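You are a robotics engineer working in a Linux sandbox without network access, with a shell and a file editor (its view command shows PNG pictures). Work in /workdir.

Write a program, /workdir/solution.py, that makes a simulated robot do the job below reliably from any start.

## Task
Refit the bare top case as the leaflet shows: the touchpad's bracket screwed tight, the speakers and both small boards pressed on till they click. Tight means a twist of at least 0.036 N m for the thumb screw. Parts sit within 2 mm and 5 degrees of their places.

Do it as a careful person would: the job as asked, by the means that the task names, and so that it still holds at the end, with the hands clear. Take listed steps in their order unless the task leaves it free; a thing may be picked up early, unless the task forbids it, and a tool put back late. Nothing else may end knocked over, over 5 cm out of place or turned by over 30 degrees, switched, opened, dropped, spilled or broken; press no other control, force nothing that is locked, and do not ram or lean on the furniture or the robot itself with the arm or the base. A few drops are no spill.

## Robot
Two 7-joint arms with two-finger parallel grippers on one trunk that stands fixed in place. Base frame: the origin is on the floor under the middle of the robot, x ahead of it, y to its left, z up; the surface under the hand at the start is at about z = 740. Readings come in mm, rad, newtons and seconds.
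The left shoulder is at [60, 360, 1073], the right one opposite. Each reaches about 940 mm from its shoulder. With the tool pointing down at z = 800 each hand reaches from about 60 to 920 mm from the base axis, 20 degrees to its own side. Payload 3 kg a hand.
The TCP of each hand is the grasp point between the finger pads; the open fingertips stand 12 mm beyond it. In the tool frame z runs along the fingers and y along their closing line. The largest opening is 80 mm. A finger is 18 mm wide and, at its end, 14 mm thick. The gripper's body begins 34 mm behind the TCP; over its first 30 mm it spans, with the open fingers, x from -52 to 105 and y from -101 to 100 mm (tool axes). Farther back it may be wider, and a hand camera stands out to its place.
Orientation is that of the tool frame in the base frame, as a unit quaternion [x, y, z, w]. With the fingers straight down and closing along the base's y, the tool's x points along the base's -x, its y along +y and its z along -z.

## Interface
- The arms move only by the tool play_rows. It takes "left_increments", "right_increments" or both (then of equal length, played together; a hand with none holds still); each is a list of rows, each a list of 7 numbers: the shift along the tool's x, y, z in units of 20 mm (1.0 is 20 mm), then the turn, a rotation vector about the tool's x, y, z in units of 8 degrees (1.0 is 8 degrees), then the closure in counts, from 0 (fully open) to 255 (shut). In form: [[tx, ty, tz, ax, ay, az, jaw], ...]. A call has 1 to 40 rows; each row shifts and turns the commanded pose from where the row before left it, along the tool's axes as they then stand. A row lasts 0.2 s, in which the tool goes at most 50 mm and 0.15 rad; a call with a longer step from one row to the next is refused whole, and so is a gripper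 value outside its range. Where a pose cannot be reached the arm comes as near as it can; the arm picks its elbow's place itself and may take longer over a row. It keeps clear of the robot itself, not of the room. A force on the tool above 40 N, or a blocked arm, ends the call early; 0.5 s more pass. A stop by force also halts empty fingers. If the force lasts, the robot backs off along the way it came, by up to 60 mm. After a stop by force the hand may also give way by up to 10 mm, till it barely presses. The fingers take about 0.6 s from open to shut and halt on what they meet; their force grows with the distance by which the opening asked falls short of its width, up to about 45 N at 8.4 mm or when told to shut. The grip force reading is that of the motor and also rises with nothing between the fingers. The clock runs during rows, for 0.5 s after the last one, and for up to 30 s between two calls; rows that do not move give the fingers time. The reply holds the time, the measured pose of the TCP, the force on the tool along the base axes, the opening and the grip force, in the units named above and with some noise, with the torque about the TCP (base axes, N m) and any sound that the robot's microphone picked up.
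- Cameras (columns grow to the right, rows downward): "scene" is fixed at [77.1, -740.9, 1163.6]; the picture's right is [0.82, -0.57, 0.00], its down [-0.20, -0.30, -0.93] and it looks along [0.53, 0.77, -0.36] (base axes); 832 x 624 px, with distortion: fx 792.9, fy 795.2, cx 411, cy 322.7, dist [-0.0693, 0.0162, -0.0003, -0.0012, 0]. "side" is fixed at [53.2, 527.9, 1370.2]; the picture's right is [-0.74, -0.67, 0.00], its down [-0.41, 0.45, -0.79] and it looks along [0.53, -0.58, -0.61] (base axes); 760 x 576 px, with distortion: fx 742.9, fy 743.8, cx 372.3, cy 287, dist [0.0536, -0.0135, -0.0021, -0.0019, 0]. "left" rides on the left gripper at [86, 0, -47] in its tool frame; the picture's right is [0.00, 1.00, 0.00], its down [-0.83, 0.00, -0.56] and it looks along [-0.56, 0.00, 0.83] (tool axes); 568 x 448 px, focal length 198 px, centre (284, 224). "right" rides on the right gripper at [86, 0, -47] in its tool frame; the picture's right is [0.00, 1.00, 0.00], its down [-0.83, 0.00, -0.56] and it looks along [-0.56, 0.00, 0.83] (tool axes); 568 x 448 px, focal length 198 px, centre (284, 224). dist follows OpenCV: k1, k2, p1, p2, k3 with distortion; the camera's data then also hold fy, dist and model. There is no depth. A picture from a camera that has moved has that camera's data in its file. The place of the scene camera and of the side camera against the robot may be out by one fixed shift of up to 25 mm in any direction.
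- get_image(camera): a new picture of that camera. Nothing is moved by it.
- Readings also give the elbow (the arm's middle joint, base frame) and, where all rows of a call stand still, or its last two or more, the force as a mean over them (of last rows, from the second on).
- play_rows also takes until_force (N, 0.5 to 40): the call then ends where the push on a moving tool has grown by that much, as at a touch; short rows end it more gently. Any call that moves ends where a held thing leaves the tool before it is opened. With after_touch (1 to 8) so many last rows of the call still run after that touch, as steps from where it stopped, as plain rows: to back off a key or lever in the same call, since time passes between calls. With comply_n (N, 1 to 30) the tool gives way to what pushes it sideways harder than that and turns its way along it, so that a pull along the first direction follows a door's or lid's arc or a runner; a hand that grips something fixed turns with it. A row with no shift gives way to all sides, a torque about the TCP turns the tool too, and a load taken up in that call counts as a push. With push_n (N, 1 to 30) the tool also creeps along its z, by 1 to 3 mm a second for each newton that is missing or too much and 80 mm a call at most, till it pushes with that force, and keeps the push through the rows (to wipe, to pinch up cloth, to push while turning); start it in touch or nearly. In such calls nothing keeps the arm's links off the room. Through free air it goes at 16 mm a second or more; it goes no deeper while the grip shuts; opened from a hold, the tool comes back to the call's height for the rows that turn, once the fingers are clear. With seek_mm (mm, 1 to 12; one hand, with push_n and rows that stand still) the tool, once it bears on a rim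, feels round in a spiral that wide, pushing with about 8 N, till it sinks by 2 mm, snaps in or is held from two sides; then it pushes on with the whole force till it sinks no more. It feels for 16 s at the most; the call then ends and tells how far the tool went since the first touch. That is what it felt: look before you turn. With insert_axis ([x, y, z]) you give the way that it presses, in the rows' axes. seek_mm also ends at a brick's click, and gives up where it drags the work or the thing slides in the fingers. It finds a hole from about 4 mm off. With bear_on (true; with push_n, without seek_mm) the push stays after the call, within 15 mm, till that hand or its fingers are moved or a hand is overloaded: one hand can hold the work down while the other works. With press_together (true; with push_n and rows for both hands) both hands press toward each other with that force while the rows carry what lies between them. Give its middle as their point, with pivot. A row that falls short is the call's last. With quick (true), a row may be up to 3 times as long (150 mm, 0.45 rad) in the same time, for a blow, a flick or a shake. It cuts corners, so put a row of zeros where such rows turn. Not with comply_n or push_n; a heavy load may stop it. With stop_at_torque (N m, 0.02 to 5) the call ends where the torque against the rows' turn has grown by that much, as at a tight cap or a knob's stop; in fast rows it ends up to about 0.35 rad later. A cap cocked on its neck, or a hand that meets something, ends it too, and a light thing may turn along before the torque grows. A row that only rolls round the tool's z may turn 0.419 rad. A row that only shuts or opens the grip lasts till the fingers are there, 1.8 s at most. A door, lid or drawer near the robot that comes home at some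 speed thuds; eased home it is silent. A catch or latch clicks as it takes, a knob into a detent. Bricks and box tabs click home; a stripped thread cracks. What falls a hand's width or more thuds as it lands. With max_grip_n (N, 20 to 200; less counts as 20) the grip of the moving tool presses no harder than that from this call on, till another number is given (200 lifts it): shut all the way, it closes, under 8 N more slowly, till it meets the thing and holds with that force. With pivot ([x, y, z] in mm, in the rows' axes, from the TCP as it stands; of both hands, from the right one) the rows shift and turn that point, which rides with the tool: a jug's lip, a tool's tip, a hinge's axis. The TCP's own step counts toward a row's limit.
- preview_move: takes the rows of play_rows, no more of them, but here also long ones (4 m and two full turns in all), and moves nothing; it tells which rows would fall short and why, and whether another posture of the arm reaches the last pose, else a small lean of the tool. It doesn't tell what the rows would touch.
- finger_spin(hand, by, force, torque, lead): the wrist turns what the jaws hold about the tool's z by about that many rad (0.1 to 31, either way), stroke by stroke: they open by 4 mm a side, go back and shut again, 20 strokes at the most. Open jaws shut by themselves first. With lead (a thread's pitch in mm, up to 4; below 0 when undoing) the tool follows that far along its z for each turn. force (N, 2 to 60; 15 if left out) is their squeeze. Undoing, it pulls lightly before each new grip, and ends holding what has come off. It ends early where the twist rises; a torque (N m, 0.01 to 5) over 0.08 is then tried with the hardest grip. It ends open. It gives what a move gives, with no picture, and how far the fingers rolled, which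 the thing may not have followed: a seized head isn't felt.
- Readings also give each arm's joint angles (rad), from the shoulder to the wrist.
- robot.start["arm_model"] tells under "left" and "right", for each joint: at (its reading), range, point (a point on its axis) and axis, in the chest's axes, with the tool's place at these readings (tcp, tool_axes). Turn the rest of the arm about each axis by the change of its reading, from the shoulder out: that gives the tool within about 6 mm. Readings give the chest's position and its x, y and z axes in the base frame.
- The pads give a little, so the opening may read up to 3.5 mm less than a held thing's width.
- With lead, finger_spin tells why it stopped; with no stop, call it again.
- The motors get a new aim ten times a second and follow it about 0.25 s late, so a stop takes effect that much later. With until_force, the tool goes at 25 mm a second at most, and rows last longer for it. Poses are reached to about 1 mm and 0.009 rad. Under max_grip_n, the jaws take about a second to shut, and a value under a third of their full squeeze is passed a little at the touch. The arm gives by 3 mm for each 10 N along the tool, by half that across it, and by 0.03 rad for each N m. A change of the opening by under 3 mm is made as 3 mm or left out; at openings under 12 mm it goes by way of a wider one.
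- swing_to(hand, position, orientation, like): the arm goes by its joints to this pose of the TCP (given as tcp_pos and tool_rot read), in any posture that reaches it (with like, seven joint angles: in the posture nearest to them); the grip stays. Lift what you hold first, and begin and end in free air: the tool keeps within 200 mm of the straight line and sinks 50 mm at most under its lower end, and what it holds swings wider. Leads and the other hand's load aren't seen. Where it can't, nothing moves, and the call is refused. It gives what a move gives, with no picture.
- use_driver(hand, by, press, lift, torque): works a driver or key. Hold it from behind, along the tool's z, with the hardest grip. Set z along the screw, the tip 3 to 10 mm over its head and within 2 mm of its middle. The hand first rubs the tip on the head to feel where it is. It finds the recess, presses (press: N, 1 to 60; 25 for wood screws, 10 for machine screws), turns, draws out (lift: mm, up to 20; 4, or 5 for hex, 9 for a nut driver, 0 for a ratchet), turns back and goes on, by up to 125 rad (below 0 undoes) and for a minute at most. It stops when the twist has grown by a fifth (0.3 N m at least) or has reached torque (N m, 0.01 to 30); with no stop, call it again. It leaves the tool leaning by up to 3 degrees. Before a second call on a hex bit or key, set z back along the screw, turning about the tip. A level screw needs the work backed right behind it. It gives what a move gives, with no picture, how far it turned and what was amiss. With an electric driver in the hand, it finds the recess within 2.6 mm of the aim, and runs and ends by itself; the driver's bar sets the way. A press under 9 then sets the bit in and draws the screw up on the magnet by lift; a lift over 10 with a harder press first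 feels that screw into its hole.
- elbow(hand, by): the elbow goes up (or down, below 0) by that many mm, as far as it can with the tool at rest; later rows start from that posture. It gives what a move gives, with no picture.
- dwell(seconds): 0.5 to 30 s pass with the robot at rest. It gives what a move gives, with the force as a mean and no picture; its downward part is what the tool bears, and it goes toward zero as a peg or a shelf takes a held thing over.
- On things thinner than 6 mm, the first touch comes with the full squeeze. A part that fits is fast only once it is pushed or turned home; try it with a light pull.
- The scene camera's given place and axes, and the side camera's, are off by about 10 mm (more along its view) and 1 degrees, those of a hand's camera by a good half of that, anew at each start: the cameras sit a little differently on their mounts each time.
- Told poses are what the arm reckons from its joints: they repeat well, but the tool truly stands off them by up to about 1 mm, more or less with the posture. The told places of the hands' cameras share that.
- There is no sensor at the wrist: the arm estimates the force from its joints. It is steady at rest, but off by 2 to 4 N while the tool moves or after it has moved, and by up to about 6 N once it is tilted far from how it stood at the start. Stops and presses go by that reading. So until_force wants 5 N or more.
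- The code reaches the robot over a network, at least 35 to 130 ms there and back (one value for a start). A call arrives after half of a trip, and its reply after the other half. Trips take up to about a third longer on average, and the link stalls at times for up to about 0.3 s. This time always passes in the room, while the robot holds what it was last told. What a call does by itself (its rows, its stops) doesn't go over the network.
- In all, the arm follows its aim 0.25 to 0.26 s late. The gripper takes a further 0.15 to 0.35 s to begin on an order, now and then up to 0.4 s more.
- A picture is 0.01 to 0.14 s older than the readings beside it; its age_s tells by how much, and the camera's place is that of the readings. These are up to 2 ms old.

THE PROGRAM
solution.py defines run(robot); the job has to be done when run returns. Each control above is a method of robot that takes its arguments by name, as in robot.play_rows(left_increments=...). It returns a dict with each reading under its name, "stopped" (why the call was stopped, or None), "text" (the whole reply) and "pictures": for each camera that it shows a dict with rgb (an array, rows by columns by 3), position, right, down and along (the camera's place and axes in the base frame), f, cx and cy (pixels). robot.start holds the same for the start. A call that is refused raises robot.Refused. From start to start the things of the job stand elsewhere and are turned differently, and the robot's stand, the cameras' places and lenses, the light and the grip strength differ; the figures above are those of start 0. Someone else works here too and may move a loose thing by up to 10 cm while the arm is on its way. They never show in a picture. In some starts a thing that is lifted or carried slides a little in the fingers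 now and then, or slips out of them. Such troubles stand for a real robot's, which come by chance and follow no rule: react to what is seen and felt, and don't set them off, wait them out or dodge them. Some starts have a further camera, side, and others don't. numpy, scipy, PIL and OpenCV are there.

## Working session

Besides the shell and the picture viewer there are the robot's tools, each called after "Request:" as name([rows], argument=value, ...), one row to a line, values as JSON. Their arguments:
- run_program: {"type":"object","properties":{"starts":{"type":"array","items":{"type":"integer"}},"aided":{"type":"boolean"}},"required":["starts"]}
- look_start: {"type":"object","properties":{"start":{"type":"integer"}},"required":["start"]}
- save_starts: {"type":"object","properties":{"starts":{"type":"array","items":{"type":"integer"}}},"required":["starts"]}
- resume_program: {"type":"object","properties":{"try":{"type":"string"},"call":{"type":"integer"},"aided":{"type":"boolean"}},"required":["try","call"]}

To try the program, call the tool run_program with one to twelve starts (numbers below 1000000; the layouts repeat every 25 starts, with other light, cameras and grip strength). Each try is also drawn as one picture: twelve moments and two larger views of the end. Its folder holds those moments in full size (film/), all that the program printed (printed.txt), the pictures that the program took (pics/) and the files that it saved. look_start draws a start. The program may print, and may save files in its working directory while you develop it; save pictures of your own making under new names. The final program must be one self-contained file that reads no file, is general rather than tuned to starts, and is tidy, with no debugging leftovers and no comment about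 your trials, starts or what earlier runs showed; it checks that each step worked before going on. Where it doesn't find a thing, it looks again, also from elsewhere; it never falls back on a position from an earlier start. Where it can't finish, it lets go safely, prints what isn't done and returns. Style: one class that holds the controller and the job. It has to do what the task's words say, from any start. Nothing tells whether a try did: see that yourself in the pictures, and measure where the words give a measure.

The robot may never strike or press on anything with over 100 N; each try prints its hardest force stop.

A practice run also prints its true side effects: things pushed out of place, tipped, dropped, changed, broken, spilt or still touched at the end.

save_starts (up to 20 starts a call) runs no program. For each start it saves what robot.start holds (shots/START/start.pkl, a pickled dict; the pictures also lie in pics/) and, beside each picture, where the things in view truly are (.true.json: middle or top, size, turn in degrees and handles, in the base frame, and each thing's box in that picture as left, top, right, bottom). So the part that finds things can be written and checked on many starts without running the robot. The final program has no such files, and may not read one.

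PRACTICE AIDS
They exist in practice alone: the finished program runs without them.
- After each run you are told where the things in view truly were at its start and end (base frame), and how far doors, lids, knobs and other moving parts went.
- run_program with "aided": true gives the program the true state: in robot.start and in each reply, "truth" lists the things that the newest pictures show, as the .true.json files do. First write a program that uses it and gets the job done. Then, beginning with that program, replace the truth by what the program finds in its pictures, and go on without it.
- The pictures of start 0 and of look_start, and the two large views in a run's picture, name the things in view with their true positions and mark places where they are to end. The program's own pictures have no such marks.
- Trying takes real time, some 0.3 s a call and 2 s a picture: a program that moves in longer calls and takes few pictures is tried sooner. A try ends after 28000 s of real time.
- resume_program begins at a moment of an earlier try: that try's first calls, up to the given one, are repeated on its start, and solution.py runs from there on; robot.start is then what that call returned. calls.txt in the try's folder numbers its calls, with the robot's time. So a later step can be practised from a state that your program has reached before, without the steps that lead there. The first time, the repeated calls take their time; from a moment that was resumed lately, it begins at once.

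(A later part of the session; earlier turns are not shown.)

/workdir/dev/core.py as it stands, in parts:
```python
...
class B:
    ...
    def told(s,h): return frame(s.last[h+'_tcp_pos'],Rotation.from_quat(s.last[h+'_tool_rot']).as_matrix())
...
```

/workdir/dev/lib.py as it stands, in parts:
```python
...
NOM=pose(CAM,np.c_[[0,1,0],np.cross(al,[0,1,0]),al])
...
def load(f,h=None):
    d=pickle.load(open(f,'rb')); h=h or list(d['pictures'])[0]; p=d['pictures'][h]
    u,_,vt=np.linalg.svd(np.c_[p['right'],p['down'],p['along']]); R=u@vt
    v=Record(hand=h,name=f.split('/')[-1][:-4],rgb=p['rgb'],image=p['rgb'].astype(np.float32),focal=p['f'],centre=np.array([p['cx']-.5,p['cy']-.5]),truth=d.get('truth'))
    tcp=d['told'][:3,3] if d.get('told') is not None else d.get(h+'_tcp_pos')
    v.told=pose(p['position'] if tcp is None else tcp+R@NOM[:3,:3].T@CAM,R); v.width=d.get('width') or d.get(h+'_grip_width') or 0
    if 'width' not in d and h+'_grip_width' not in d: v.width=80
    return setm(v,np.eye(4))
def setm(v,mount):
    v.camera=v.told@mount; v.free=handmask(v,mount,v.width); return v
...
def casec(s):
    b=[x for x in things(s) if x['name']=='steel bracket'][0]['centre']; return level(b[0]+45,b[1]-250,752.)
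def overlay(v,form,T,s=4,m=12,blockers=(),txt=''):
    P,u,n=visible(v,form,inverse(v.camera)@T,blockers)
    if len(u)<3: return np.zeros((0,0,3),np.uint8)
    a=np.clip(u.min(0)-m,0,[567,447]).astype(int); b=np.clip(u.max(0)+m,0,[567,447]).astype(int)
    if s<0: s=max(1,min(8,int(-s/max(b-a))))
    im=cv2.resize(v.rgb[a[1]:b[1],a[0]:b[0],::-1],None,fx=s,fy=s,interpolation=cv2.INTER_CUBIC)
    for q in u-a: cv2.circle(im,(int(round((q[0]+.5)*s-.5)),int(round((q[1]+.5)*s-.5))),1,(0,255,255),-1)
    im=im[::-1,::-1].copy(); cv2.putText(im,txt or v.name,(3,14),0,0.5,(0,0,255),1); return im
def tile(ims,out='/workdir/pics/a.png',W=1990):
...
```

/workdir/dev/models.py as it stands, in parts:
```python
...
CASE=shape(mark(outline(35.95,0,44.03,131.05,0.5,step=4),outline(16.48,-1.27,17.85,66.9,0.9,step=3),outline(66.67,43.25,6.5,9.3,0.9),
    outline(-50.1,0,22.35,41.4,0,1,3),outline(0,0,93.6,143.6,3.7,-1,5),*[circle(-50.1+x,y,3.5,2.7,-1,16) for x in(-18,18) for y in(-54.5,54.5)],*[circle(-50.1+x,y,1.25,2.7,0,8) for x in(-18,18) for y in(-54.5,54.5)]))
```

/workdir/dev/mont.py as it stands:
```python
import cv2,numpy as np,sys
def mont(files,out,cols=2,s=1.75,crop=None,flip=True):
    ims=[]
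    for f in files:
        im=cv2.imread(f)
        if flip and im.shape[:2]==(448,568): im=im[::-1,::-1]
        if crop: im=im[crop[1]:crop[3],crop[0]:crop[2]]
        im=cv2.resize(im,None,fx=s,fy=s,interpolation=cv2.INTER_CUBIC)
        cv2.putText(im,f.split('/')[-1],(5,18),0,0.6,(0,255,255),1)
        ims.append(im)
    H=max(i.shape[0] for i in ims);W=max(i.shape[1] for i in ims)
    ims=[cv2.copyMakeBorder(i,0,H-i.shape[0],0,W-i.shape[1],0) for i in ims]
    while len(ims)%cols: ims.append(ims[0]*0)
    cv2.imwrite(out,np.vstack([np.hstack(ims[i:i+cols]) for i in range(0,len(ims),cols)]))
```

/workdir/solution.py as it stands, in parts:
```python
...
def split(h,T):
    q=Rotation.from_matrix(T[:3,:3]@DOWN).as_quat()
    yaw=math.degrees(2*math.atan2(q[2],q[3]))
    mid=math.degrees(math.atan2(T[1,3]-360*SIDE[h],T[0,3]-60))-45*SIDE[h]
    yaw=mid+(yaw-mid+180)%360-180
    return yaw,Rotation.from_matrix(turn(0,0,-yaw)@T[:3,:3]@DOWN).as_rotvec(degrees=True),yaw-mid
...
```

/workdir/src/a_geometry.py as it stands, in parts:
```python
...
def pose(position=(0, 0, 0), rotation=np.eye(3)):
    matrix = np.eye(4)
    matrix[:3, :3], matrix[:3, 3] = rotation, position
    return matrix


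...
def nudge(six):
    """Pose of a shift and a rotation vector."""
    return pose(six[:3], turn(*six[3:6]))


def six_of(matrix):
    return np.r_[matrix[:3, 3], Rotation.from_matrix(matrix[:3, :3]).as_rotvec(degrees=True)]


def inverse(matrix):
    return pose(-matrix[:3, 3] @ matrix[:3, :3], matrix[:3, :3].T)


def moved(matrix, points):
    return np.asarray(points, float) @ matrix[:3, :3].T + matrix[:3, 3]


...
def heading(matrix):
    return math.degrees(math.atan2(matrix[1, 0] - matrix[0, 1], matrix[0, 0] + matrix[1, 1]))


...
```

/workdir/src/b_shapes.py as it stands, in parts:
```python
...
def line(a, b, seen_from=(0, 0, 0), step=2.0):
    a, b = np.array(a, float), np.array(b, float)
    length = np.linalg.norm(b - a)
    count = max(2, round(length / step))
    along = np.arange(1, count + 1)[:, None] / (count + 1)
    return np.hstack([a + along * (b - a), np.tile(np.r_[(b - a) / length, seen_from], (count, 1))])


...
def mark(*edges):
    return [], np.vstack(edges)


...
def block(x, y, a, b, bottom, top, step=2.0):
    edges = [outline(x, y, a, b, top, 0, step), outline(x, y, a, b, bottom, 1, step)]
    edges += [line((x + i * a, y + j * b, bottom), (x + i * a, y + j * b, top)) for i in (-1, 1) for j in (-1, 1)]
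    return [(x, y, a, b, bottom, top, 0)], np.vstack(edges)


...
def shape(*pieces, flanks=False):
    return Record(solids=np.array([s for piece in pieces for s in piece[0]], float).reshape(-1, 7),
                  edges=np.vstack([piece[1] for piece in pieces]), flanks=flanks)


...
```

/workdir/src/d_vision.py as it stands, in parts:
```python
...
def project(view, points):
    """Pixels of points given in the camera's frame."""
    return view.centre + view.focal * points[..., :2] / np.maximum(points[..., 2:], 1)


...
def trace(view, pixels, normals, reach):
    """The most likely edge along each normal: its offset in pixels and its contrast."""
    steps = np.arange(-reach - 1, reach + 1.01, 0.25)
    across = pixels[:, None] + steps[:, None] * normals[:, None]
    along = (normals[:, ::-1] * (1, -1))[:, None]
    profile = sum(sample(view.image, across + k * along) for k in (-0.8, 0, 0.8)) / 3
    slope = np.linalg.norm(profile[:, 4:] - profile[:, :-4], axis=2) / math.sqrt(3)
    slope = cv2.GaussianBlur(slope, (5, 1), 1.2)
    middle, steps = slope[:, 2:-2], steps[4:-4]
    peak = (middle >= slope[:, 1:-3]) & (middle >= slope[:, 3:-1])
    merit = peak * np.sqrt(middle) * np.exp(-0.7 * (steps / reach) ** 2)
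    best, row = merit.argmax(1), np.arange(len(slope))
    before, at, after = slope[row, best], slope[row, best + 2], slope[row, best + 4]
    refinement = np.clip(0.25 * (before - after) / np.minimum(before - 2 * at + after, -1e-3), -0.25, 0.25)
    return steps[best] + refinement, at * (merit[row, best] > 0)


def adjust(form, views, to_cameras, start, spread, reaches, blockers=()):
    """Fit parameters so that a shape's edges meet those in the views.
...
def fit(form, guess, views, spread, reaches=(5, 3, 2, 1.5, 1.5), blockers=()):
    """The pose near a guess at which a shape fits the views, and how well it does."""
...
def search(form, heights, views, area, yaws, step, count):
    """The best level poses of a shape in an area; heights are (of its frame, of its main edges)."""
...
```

View /workdir/pics/a.png

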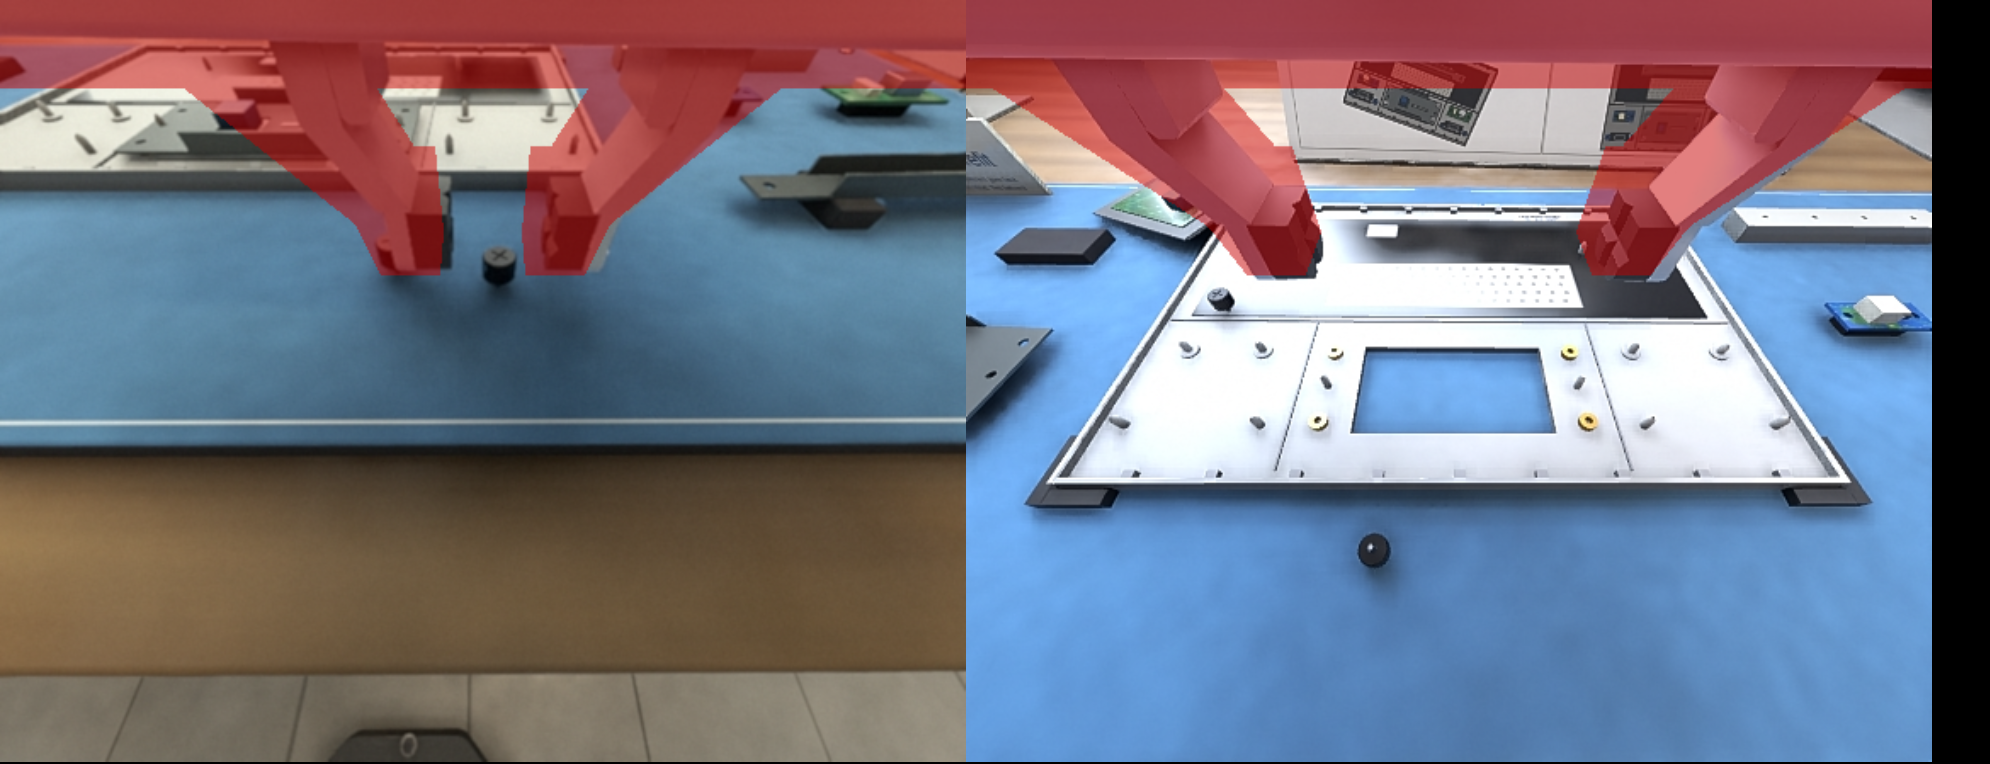

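```bash
cd /workdir/dev; cat >> lib.py <<'EOF'
from scipy.optimize import least_squares
def around(T,r): return (T[0,3]-r,T[0,3]+r,T[1,3]-r,T[1,3]+r)
def calibrate(views,case):
    seen=[]
    for v in views:
        setm(v,np.eye(4))
        gs=search(CASE,(case[2,3],0.5),[v],around(case,32),heading(case)+np.arange(-2,3),3,2)
        T,sup=max((fit(CASE,g,[v],(20,20,10,1.5,1.5,3),(10,7,5,3,2,1.5)) for g in gs),key=lambda f:f[1])
        seen.append((inverse(v.told)@T,sup))
    def to_cameras(x): return [inverse(v.told@nudge(x[:6]))@case@nudge(x[6:]) for v in views]
    spread=np.array([8,8,8,1,1,1,20,20,2,.1,.1,2])
    def misfit(x): return np.concatenate([six_of(inverse(s)@T)*(1,1,1,2,2,2)*sup**2 for (s,sup),T in zip(seen,to_cameras(x))]+[x/spread])
    x=least_squares(misfit,np.zeros(12),loss='soft_l1').x
    for reaches in((4,3),(2,1.5,1.5)):
        for v in views: setm(v,nudge(x[:6]))
        x,sup=adjust(CASE,views,to_cameras,x,spread,reaches)
    for v in views: setm(v,nudge(x[:6]))
    return x,sup,[round(float(s[1]),2) for s in seen]
EOF
cat > t2.py <<'EOF'
from lib import *
out={}
for s in (1,4,8,10,11,15,18,21):
    for h in('right','left'):
        vs=[load(f'/workdir/runs/007_start{s}/{n}_{h}.pkl') for n in('S','K0','K1','K2','K3','K4')]
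        t=time.time(); x,sup,ss=calibrate(vs,casec(s)); out[s,h]=x
        print(s,h,x,round(sup,2),ss,round(time.time()-t,1))
        x2,_,_=calibrate([vs[i] for i in(1,2,4,5)],casec(s)); print('       ',x2-x)
vs=[load(f'/workdir/runs/005_start25/C{i}.pkl') for i in range(16)]
for h in('right','left'):
    x,sup,ss=calibrate([v for v in vs if v.hand==h],casec(25)); out[25,h]=x; print(25,h,x,sup,ss)
pickle.dump(out,open('cal.pkl','wb'))
EOF
python3 t2.py; python3 -c "
import pickle
for f in ('005_start25/C0','004_start25/P0','005_start25/E1'): print(pickle.load(open('/workdir/runs/'+f+'.pkl','rb')).keys())"; ls /workdir/runs/004_start25 /workdir/runs/005_start25 | tr '\n' ' '
```

```text
1 right [ 1.53  2.56  4.26 -0.09  0.17 -0.17  0.05  0.12 -0.83 -0.02  0.02  0.08] 0.75 [0.72, 0.73, 0.74, 0.74, 0.81, 0.67] 0.3
        [ 0.39  0.23 -0.4   0.02 -0.14  0.11  0.06 -0.17  0.39  0.   -0.01 -0.15]
1 left [-5.68  1.59 12.09 -0.08 -0.01  0.11 -0.1   0.14  1.51  0.04 -0.01 -0.08] 0.85 [0.9, 0.77, 0.49, 0.89, 0.44, 0.43] 0.3
        [ 2.55  6.08 -6.8   0.97 -0.66  0.41  1.26 -0.99  4.18 -0.04 -0.06 -0.07]
4 right [-0.89  2.95 -8.34 -0.08 -0.56  0.21 -0.11  0.03  1.05 -0.04  0.02  0.08] 0.88 [0.97, 0.78, 0.55, 0.56, 0.94, 0.73] 0.3
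        [ 0.89 -0.34  0.18 -0.02 -0.27  0.46 -0.02 -0.65 -0.36 -0.01  0.04 -0.52]
4 left [-8.79  0.97 -1.81  0.58 -0.97  0.02 -0.01 -0.81 -0.88  0.08  0.05 -0.1 ] 0.83 [0.94, 0.79, 0.84, 0.91, 0.91, 0.87] 0.3
        [-0.59 -0.24  0.22 -0.03  0.18 -0.24  0.04  0.29 -0.31  0.03  0.05  0.29]
8 right [ 2.04  4.72 -2.73  0.31  0.14  0.11  0.97 -1.15 -0.01  0.04  0.06 -0.14] 0.82 [0.78, 0.79, 0.79, 0.8, 0.87, 0.5] 0.3
        [-0.22  0.06  0.06  0.01  0.06 -0.09  0.01  0.18 -0.03 -0.02  0.    0.11]
8 left [ 4.56  5.52  1.12 -0.19 -0.64  0.01  0.34  0.21  0.39  0.1   0.01  0.02] 0.85 [0.92, 0.81, 0.77, 0.93, 0.93, 0.93] 0.3
        [ 0.16  0.26 -0.23  0.03 -0.08  0.23 -0.01 -0.18  0.3   0.01 -0.01 -0.17]
10 right [-2.5   2.23  3.24 -0.15 -0.14 -0.61 -0.    0.25  0.51  0.01 -0.09  0.04] 0.83 [0.76, 0.77, 0.75, 0.86, 0.89, 0.73] 0.3
        [ 0.36 -0.06  0.    0.01 -0.15  0.34  0.05 -0.3  -0.18 -0.01  0.06 -0.35]
10 left [ 0.43  5.82 -3.87 -0.01 -0.2  -0.01 -0.16 -0.64  0.26  0.    0.07 -0.03] 0.83 [0.92, 0.84, 0.86, 0.89, 0.88, 0.7] 0.3
        [-0.57 -0.22  0.4   0.01  0.22 -0.31  0.01  0.29 -0.48  0.01  0.04  0.37]
11 right [-3.32  0.79 -1.47 -0.52 -0.22  0.3   0.01  0.16 -0.07 -0.03 -0.03 -0.17] 0.9 [0.94, 0.81, 0.91, 0.91, 0.93, 0.91] 0.3
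        [ 0.67 -0.21 -0.04 -0.01 -0.22  0.35  0.06 -0.46 -0.16  0.04  0.04 -0.41]
11 left [-4.98 -1.68 -4.36  0.18  0.06 -0.6   0.78  0.79 -0.24  0.1  -0.03  0.09] 0.87 [0.91, 0.8, 0.78, 0.88, 0.93, 0.86] 0.3
        [-0.37  0.05  0.07  0.01  0.11  0.05 -0.04 -0.02  0.01  0.06 -0.03  0.02]
15 right [ 2.97 -3.37  4.2   0.12  0.09 -0.07 -0.46  2.57 -1.07  0.05 -0.26 -0.02] 0.67 [0.92, 0.8, 0.78, 0.59, 0.67, 0.67] 0.3
        [ 0.47  0.63 -1.22  0.3   0.15  0.19 -0.1   0.71 -0.1  -0.14 -0.05 -0.17]
15 left [ 3.27 -1.66 -3.07 -0.29 -0.02 -0.29  0.26  0.35  0.08  0.03 -0.01  0.01] 0.88 [0.91, 0.84, 0.87, 0.89, 0.94, 0.85] 0.3
        [-0.12  0.09 -0.15  0.02  0.02  0.07 -0.01  0.    0.19 -0.   -0.02 -0.04]
18 right [ 1.87 -1.19  8.54  0.41  0.3   0.39 -0.79  3.07 -0.45 -0.28 -0.29 -0.22] 0.68 [0.96, 0.85, 0.6, 0.48, 0.44, 0.49] 0.3
        [-0.99  3.84 -4.16  0.68  0.18 -1.01 -0.01 -0.26  3.11  0.38  0.28  1.45]
18 left [-0.85 -0.79  4.74 -0.99  0.61  0.06 -0.26 -0.59 -0.66  0.02  0.11 -0.06] 0.87 [0.91, 0.83, 0.79, 0.92, 0.92, 0.87] 0.3
        [-0.33  0.11  0.01  0.01  0.09  0.01 -0.07  0.03  0.11  0.04 -0.03  0.05]
21 right [ 4.79 -4.28 -1.89  0.45 -0.25  0.29 -0.01  0.58  0.78  0.02  0.05  0.09] 0.82 [0.81, 0.74, 0.73, 0.73, 0.85, 0.82] 0.3
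        [ 0.31 -0.03 -0.12  0.01 -0.1   0.2   0.06 -0.25  0.04  0.02  0.03 -0.21]
21 left [  1.82   3.36 -11.05  -0.01  -0.4    0.04   0.38   0.79   0.45   0.     0.     0.12] 0.72 [0.85, 0.78, 0.57, 0.5, 0.64, 0.49] 0.3
        [ 2.23  2.3  -0.98  0.1  -0.18  0.54  1.04  1.3   1.88  0.05  0.04 -0.55]
25 right [-1.87  2.01 -3.59 -0.01  0.68 -0.89  0.94  0.34  0.18  0.02 -0.14  0.23] 0.7739276511624231 [0.9, 0.96, 0.97, 0.94, 0.87, 0.93, 0.95, 0.94, 0.94, 0.95, 0.94, 0.94, 0.94, 0.94, 0.92, 0.92]
25 left [0. 0. 0. 0. 0. 0. 0. 0. 0. 0. 0. 0.] 0.0 []
dict_keys(['stopped', 'text', 'taken', 'truth', 'pictures'])
dict_keys(['stopped', 'text', 'taken', 'truth', 'pictures'])
dict_keys(['stopped', 'text', 'taken', 'truth', 'pictures'])
/workdir/runs/004_start25: L0.pkl L0.png L1.pkl L1.png L10.pkl L10.png L2.pkl L2.png L3.pkl L3.png L4.pkl L4.png L5.pkl L5.png L6.pkl L6.png L7.pkl L7.png L8.pkl L8.png L9.pkl L9.png P0.pkl P0.png P1.pkl P1.png P2.pkl P2.png P3.pkl P3.png P4.pkl P4.png P5.pkl P5.png P6.pkl P6.png P7.pkl P7.png P8.pkl P8.png P9.pkl P9.png Q0.pkl Q0.png Q1.pkl Q1.png Q2.pkl Q2.png Q3.pkl Q3.png Q4.pkl Q4.png Q5.pkl Q5.png T.pkl T.png calls.txt film film.png pics printed.txt solution.py  /workdir/runs/005_start25: C0.pkl C0.png C1.pkl C1.png C10.pkl C10.png C11.pkl C11.png C12.pkl C12.png C13.pkl C13.png C14.pkl C14.png C15.pkl C15.png C2.pkl C2.png C3.pkl C3.png C4.pkl C4.png C5.pkl C5.png C6.pkl C6.png C7.pkl C7.png C8.pkl C8.png C9.pkl C9.png D0.pkl D0.png D1.pkl D1.png D10.pkl D10.png D2.pkl D2.png D3.pkl D3.png D4.pkl D4.png D5.pkl D5.png D6.pkl D6.png D7.pkl D7.png D8.pkl D8.png D9.pkl D9.png E0.pkl E0.png E1.pkl E1.png E2.pkl E2.png E3.pkl E3.png E4.pkl E4.png E5.pkl E5.png E6.pkl E6.png E7.pkl E7.png E8.pkl E8.png E9.pkl E9.png G0.pkl G0.png G1.pkl G1.png G2.pkl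 G2.png G3.pkl G3.png GS0.pkl GS0.png GS1.pkl GS1.png GS2.pkl GS2.png GS3.pkl GS3.png calls.txt film film.png pics printed.txt solution.py 
```

```bash
cd /workdir/dev; python3 - <<'EOF'
p='/workdir/src/d_vision.py'; s=open(p).read()
s=s.replace("""    steps = np.arange(-reach - 1, reach + 1.01, 0.25)
""","""    step = max(0.25, reach / 10)
    steps = np.arange(-reach - 4 * step, reach + 4.01 * step, step)
""").replace("""    refinement = np.clip(0.25 * (before - after) / np.minimum(before - 2 * at + after, -1e-3), -0.25, 0.25)
    return steps[best] + refinement,""","""    refinement = np.clip((before - after) / np.minimum(before - 2 * at + after, -1e-3), -1, 1)
    return steps[best] + step * refinement,""").replace("merit = peak * np.sqrt(middle) *","merit = peak * middle ** (0.5 if reach <= 2 else 1) *")
open(p,'w').write(s)
p='lib.py'; s=open(p).read(); s=s[:s.index('def calibrate')]+'''def calibrate(views,case):
    seen=[]; x=np.zeros(12); spread=np.array([8,8,8,1,1,1,20,20,1.5,.05,.05,2])
    def to_cameras(x): return [inverse(v.told@nudge(x[:6]))@case@nudge(x[6:]) for v in views]
    def misfit(x): return np.concatenate([six_of(inverse(s)@T)*(1,1,1,2,2,2)*sup**2 for (s,sup),T in zip(seen,to_cameras(x))]+[x/spread])
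    for v in views:
        setm(v,nudge(x[:6])); C=case@nudge(x[6:])
        gs=[g for dz in ((0,) if seen else(-8,0,8)) for g in search(CASE,(C[2,3]+dz,0.5),[v],around(C,30),heading(C)+np.arange(-2,3),2,1)]
        T,sup=max((fit(CASE,g,[v],(5,5,5,1,1,1),(5,4,3,2,1.5)) for g in gs+[C]),key=lambda f:f[1])
        seen.append((inverse(v.camera)@T,sup))
        x=least_squares(misfit,x,loss='soft_l1').x
    for v in views: setm(v,nudge(x[:6]))
    x,sup=adjust(CASE,views,to_cameras,x,spread,(3,2,1.5,1.5))
    for v in views: setm(v,nudge(x[:6]))
    return x,sup,[round(float(s[1]),2) for s in seen]
'''
open(p,'w').write(s)
s=open('t2.py').read().replace("for n in('S','K0','K1'","for n in('K0','S','K1'").replace("for i in(1,2,4,5)","for i in(0,1,2,4)"); open('t2.py','w').write(s)
EOF
python3 t2.py
```

```text
1 right [ 1.54  2.59  4.21 -0.09  0.17 -0.17  0.05  0.1  -0.78 -0.01  0.01  0.08] 0.76 [0.76, 0.72, 0.78, 0.74, 0.82, 0.69] 0.3
        [-0.02  0.72 -1.42 -0.   -0.01 -0.01  0.12 -0.05  1.61 -0.01  0.01  0.  ]
1 left [-5.69  1.55 12.12 -0.08 -0.01  0.11 -0.11  0.14  1.49  0.03 -0.01 -0.08] 0.85 [0.76, 0.9, 0.74, 0.89, 0.86, 0.82] 0.4
        [-0.1  -0.    0.18  0.04  0.02  0.   -0.02  0.   -0.31 -0.01  0.03  0.04]
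4 right [-0.88  2.89 -8.31 -0.09 -0.56  0.21 -0.12  0.02  1.01 -0.03  0.01  0.09] 0.88 [0.8, 0.97, 0.83, 0.94, 0.94, 0.9] 0.4
        [ 0.42 -1.25  1.82 -0.04 -0.09  0.04 -0.13 -0.15 -2.25  0.03  0.02 -0.07]
4 left [-8.8   0.9  -1.82  0.56 -0.97  0.03 -0.02 -0.78 -0.87  0.05  0.03 -0.11] 0.83 [0.79, 0.95, 0.77, 0.83, 0.92, 0.89] 0.4
        [-0.25  1.05 -2.06  0.03  0.05 -0.02  0.23  0.24  2.2  -0.   -0.03  0.02]
8 right [ 2.05  4.72 -2.74  0.31  0.13  0.1   0.97 -1.15 -0.    0.03  0.04 -0.15] 0.82 [0.86, 0.78, 0.85, 0.82, 0.88, 0.72] 0.3
        [-0.1  -0.03 -0.11 -0.03  0.02  0.01 -0.01  0.04  0.18 -0.01 -0.01  0.02]
8 left [ 4.54  5.35  1.28 -0.21 -0.63  0.01  0.33  0.23  0.2   0.07  0.    0.02] 0.85 [0.82, 0.91, 0.77, 0.93, 0.93, 0.93] 0.4
        [-0.16 -0.75  1.47  0.03  0.05 -0.03 -0.14  0.06 -1.83 -0.03  0.04  0.11]
10 right [-2.53  2.26  3.26 -0.14 -0.13 -0.61  0.    0.26  0.5   0.01 -0.06  0.04] 0.83 [0.77, 0.76, 0.74, 0.86, 0.89, 0.73] 0.3
        [ 0.11 -0.11  0.2   0.   -0.01 -0.01 -0.    0.06 -0.29  0.01  0.03  0.01]
10 left [ 0.4   5.76 -3.87 -0.02 -0.19 -0.01 -0.17 -0.62  0.24 -0.    0.04 -0.03] 0.83 [0.8, 0.92, 0.86, 0.9, 0.89, 0.9] 0.3
        [-0.21 -0.16 -0.06 -0.04  0.03  0.    0.01  0.06  0.08 -0.01 -0.02 -0.01]
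11 right [-3.32  0.8  -1.48 -0.52 -0.22  0.3   0.01  0.16 -0.06 -0.03 -0.02 -0.17] 0.9 [0.82, 0.94, 0.82, 0.92, 0.93, 0.93] 0.4
        [ 0.21 -0.24  0.12 -0.02 -0.05  0.02  0.03 -0.08 -0.24  0.03  0.02 -0.  ]
11 left [-4.95 -1.72 -4.37  0.16  0.05 -0.59  0.78  0.8  -0.22  0.07 -0.02  0.08] 0.86 [0.87, 0.91, 0.79, 0.79, 0.93, 0.86] 0.4
        [-0.19 -0.17  0.29  0.01  0.04 -0.01 -0.02  0.06 -0.39 -0.02  0.02  0.03]
15 right [ 1.21 -1.63  4.12  0.18  0.14 -0.06  0.25 -0.3   0.78  0.01  0.02  0.  ] 0.87 [0.89, 0.92, 0.89, 0.87, 0.9, 0.87] 0.3
        [-0.04  0.38 -0.63  0.01 -0.   -0.02  0.02  0.03  0.69 -0.02  0.03  0.01]
15 left [ 3.27 -1.67 -3.07 -0.29 -0.02 -0.29  0.26  0.36  0.08  0.02 -0.    0.  ] 0.88 [0.89, 0.92, 0.81, 0.89, 0.94, 0.86] 0.3
        [-0.02  0.19 -0.27  0.02  0.01 -0.01  0.02  0.04  0.29 -0.    0.04  0.04]
18 right [-0.35 -1.62 11.13  0.07  0.54  0.28 -0.49  0.7  -0.32  0.01 -0.02  0.06] 0.87 [0.85, 0.96, 0.8, 0.91, 0.92, 0.85] 0.3
        [-0.02  0.1  -0.01  0.07  0.01  0.03  0.03  0.06 -0.17  0.01  0.03 -0.04]
18 left [-0.89 -0.84  4.73 -1.    0.62  0.06 -0.27 -0.56 -0.66  0.01  0.07 -0.05] 0.87 [0.9, 0.91, 0.89, 0.92, 0.92, 0.87] 0.3
        [-0.04  1.03 -1.7   0.01 -0.01  0.04  0.1   0.02  2.    0.01 -0.02 -0.08]
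21 right [ 4.81 -4.33 -1.85  0.44 -0.25  0.29 -0.02  0.58  0.73  0.02  0.03  0.08] 0.82 [0.81, 0.81, 0.73, 0.73, 0.85, 0.82] 0.3
        [-0.01  0.5  -1.01  0.01 -0.    0.    0.11 -0.03  1.11 -0.    0.01  0.02]
21 left [  1.44   3.12 -10.82   0.02  -0.39   0.05   0.09   0.41   0.06   0.03   0.03   0.14] 0.84 [0.78, 0.85, 0.72, 0.89, 0.86, 0.85] 0.3
        [-0.    0.13 -0.19  0.03  0.02 -0.02  0.04  0.02  0.08 -0.    0.01  0.02]
25 right [-1.88  2.09 -3.59  0.01  0.69 -0.89  0.96  0.35  0.19  0.01 -0.1   0.23] 0.7732382210013873 [0.91, 0.96, 0.97, 0.94, 0.8, 0.93, 0.95, 0.94, 0.94, 0.95, 0.94, 0.95, 0.94, 0.94, 0.92, 0.92]
25 left [0. 0. 0. 0. 0. 0. 0. 0. 0. 0. 0. 0.] 0.0 []
```

```bash
cd /workdir/dev; cat > t3.py <<'EOF'
from lib import *
cal=pickle.load(open('cal.pkl','rb')); ims=[]
def fing(w): return shape(*[block(0,s*(w/2+5.3),9,5,-9,12.3,1) for s in(-1,1)],*[block(0,s*(w/2+12.3),9,2,0,12.3,1) for s in(-1,1)])
for s,h,n in((15,'left','K0'),(18,'right','K2'),(11,'right','K3'),(8,'right','K4')):
    v=load(f'/workdir/runs/007_start{s}/{n}_{h}.pkl'); setm(v,nudge(cal[s,h][:6])); v.free[:]=True
    T=v.told@inverse(NOM); im=overlay(v,fing(v.width),T,8,14); W=im.shape[1]; ims+=[im[:,:490],im[:,W-490:]]
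tile(ims)
EOF
python3 t3.py
```

```text
(no output)
```

View /workdir/pics/a.png

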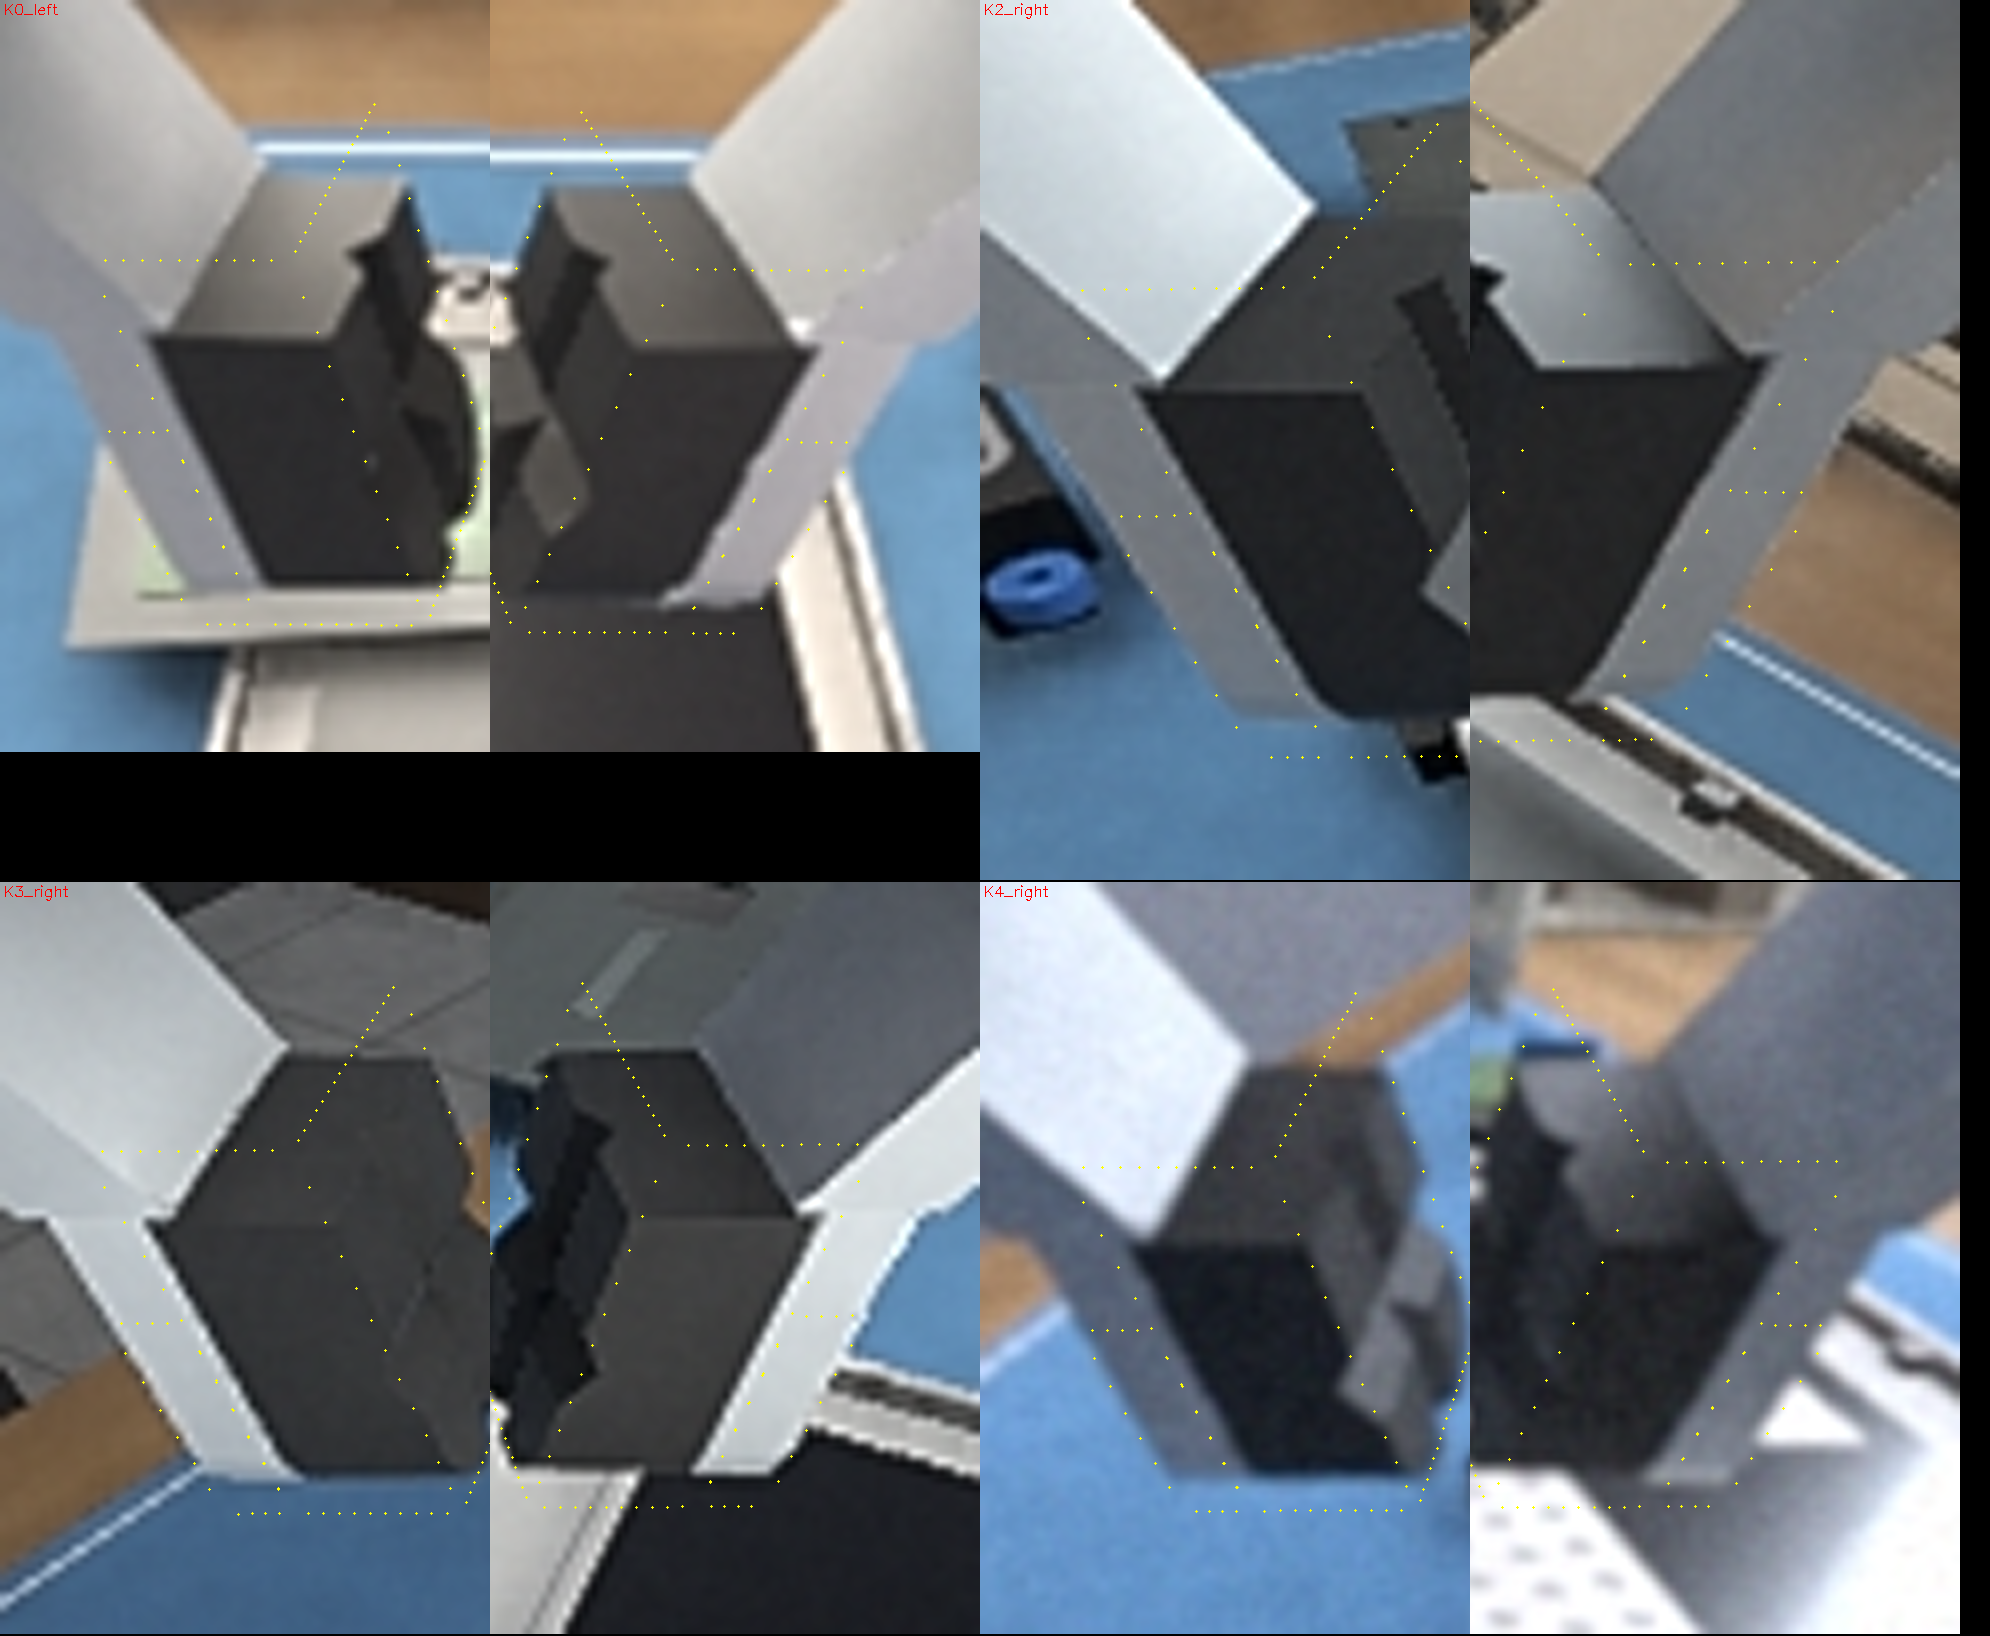

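```bash
cd /workdir/dev; sed -n '/G{/,+3p;/GS/p' ../runs/005_start25/solution.py | head -20; python3 -c "
from mont import *
R='/workdir/runs/005_start25/'
mont([R+n+'.png' for n in 'G0 G1 G2 G3 GS0 GS1 GS2 GS3'.split()],'/workdir/pics/a.png',4,0.6)
"
```

```text
            b.move('left',[500,130,880],R); b.pic('left',f'G{i}'); b.pic('scene',f'GS{i}'); i+=1
            b.move('left',[500,130,880],R); b.pic('left',f'G{i}'); b.pic('scene',f'GS{i}'); i+=1
            b.move('left',[500,250,950],R)
    b.move(h,[480,-380,950],DOWN,jaw=0)
    h='left'
```

View /workdir/pics/a.png

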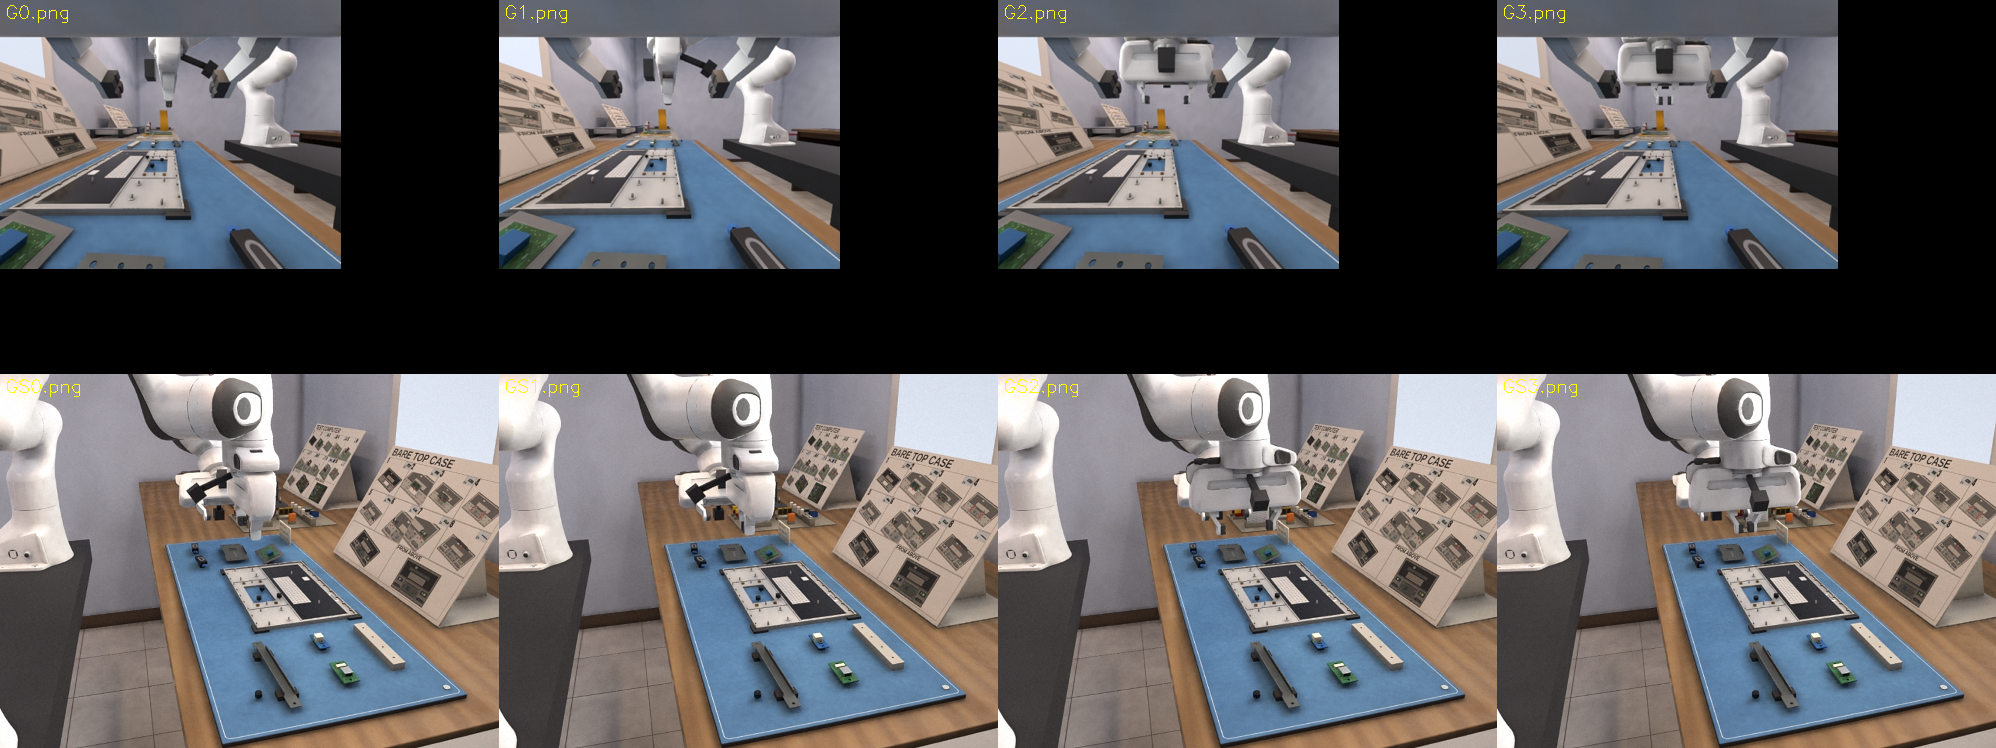

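```bash
cd /workdir/dev; cat > t3.py <<'EOF'
from lib import *
cal=pickle.load(open('cal.pkl','rb')); ims=[]
def corners(v,T):
    out=[]
    for name,px in C.items(): pass
def fing(w,p):
    xa,xb,zt,zb,t,t2=p; E=[]
    for s in(-1,1):
        a,b,c=s*w/2,s*(w/2+t),s*(w/2+t2)
        E+=[line((xa,a+s*2,zb),(xa,c,zb),step=1),line((xa,b,zt),(xa,b,zb),step=1),line((xa,a,zt),(xa,b,zt),step=1),line((xb,a,zt),(xb,b,zt),step=1),line((xa,b,zt),(xb,b,zt),step=1.5),line((xa,a,zt),(xa/2,a,zt),step=1),line((xb,a,zt),(xb/2,a,zt),step=1),line((xa,a,zt),(xa,a,zt+4),step=1),line((xa,c,zt+2),(xa,c,zb),step=1)]
    return np.vstack(E)
vs=[]
for s in (1,4,8,10,11,15,18,21):
    for h in('right','left'):
        for n in('K0','S','K1','K2','K3','K4'):
            v=load(f'/workdir/runs/007_start{s}/{n}_{h}.pkl'); setm(v,nudge(cal[s,h][:6])); v.free[:]=True; v.key=(s,h); v.to=inverse(v.camera)@v.told@inverse(NOM); vs.append(v)
keys=sorted({v.key for v in vs}); p=np.array([9,-9,-4.5,9.6,10,14.]); off={k:np.zeros(3) for k in keys}
def E_of(p,w):
    E=fing(w,p0); return E
for it,reach in enumerate((4,3,2,2,1.5,1.5)):
    p0=p.copy(); n0=len(fing(80,p0)); 
    J=np.stack([(lambda d:(fing(80,p0+d)[:,:3]-fing(80,p0)[:,:3])/1e-4)(1e-4*np.eye(6)[i]) for i in range(6)],-1); E=fing(80,p0); obs=[]
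    for v in vs:
        P=E[:,:3]+off[v.key]; u=project(v,moved(v.to,P)); t=project(v,moved(v.to,P+.1*E[:,3:6]))-u; n=(t/np.linalg.norm(t,axis=1)[:,None])[:,::-1]*(1,-1)
        o,c=trace(v,u,n,reach); obs.append((n,(u*n).sum(1)+o,np.clip((c-2)/5,0,1)))
    def res(x):
        P=E[:,:3]+J@x[:6]; o=dict(zip(keys,x[6:].reshape(-1,3)))
        return np.concatenate([((project(v,moved(v.to,P+o[v.key]))*n).sum(1)-f)*w for v,(n,f,w) in zip(vs,obs)]+[x[6:]*.3])
    r=least_squares(res,np.r_[np.zeros(6),np.concatenate([off[k] for k in keys])],loss='cauchy',f_scale=reach/4,max_nfev=8); p=p0+r.x[:6]; off=dict(zip(keys,r.x[6:].reshape(-1,3))); print(p,np.median(np.abs(r.fun)))
for k in keys: print(k,off[k],'case z',cal[k][8].round(2))
for i in (60,74,51,29):
    v=vs[i]; im=overlay(v,shape(mark(fing(80,p))),v.told@inverse(NOM)@pose(off[v.key]),8,14); W=im.shape[1]; ims+=[im[:,:490],im[:,W-490:]]
tile(ims)
EOF
python3 t3.py
```

```text
Traceback (most recent call last):
  File "/workdir/dev/t3.py", line 22, in <module>
    J=np.stack([(lambda d:(fing(80,p0+d)[:,:3]-fing(80,p0)[:,:3])/1e-4)(1e-4*np.eye(6)[i]) for i in range(6)],-1); E=fing(80,p0); obs=[]
                ~~~~~~~~~~~~~~~~~~~~~~~~~~~~~~~~~~~~~~~~~~~~~~~~~~~~~~~^^^^^^^^^^^^^^^^^^^
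  File "/workdir/dev/t3.py", line 22, in <lambda>
    J=np.stack([(lambda d:(fing(80,p0+d)[:,:3]-fing(80,p0)[:,:3])/1e-4)(1e-4*np.eye(6)[i]) for i in range(6)],-1); E=fing(80,p0); obs=[]
                           ~~~~~~~~~~~~~~~~~~~^~~~~~~~~~~~~~~~~~
ValueError: operands could not be broadcast together with shapes (166,3) (164,3) 
```

```bash
cd /workdir/dev; sed -i 's/p=np.array(\[9,-9,-4.5,9.6,10,14.\])/p=np.array([9.03,-9.01,-4.52,9.61,10.03,14.07])/' t3.py; python3 t3.py
```

```text
[ 8.71 -9.55 -4.99  9.75  9.15 14.19] 0.35758355804624387
[ 8.93 -9.46 -5.03  9.75  9.08 14.13] 0.3421544880909977
[ 9.08 -9.38 -5.01  9.69  9.03 14.03] 0.30392045931813527
[ 9.1  -9.36 -5.02  9.68  9.02 14.01] 0.29389518632160616
[ 9.37 -9.31 -5.01  9.51  8.89 13.82] 0.2534955441955614
[ 9.43 -9.3  -5.02  9.46  8.86 13.77] 0.2398631298780174
(1, 'left') [ 0.02  0.01 -1.65] case z 1.49
(1, 'right') [-0.43  0.05  1.12] case z -0.78
(4, 'left') [0.5  0.23 0.29] case z -0.87
(4, 'right') [-0.06  0.16 -1.36] case z 1.01
(8, 'left') [-0.13  0.11 -0.36] case z 0.2
(8, 'right') [-0.24  0.06  0.59] case z -0.0
(10, 'left') [ 0.04  0.21 -0.28] case z 0.24
(10, 'right') [ 0.04  0.12 -0.1 ] case z 0.5
(11, 'left') [0.07 0.37 0.44] case z -0.22
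(11, 'right') [-0.06 -0.    0.07] case z -0.06
(15, 'left') [-0.06 -0.03  0.27] case z 0.08
(15, 'right') [ 0.27 -0.16 -0.97] case z 0.78
(18, 'left') [-0.02  0.07  0.67] case z -0.66
(18, 'right') [0.05 0.29 0.01] case z -0.32
(21, 'left') [0.03 0.12 0.16] case z 0.06
(21, 'right') [ 0.03 -0.05 -0.27] case z 0.73
```

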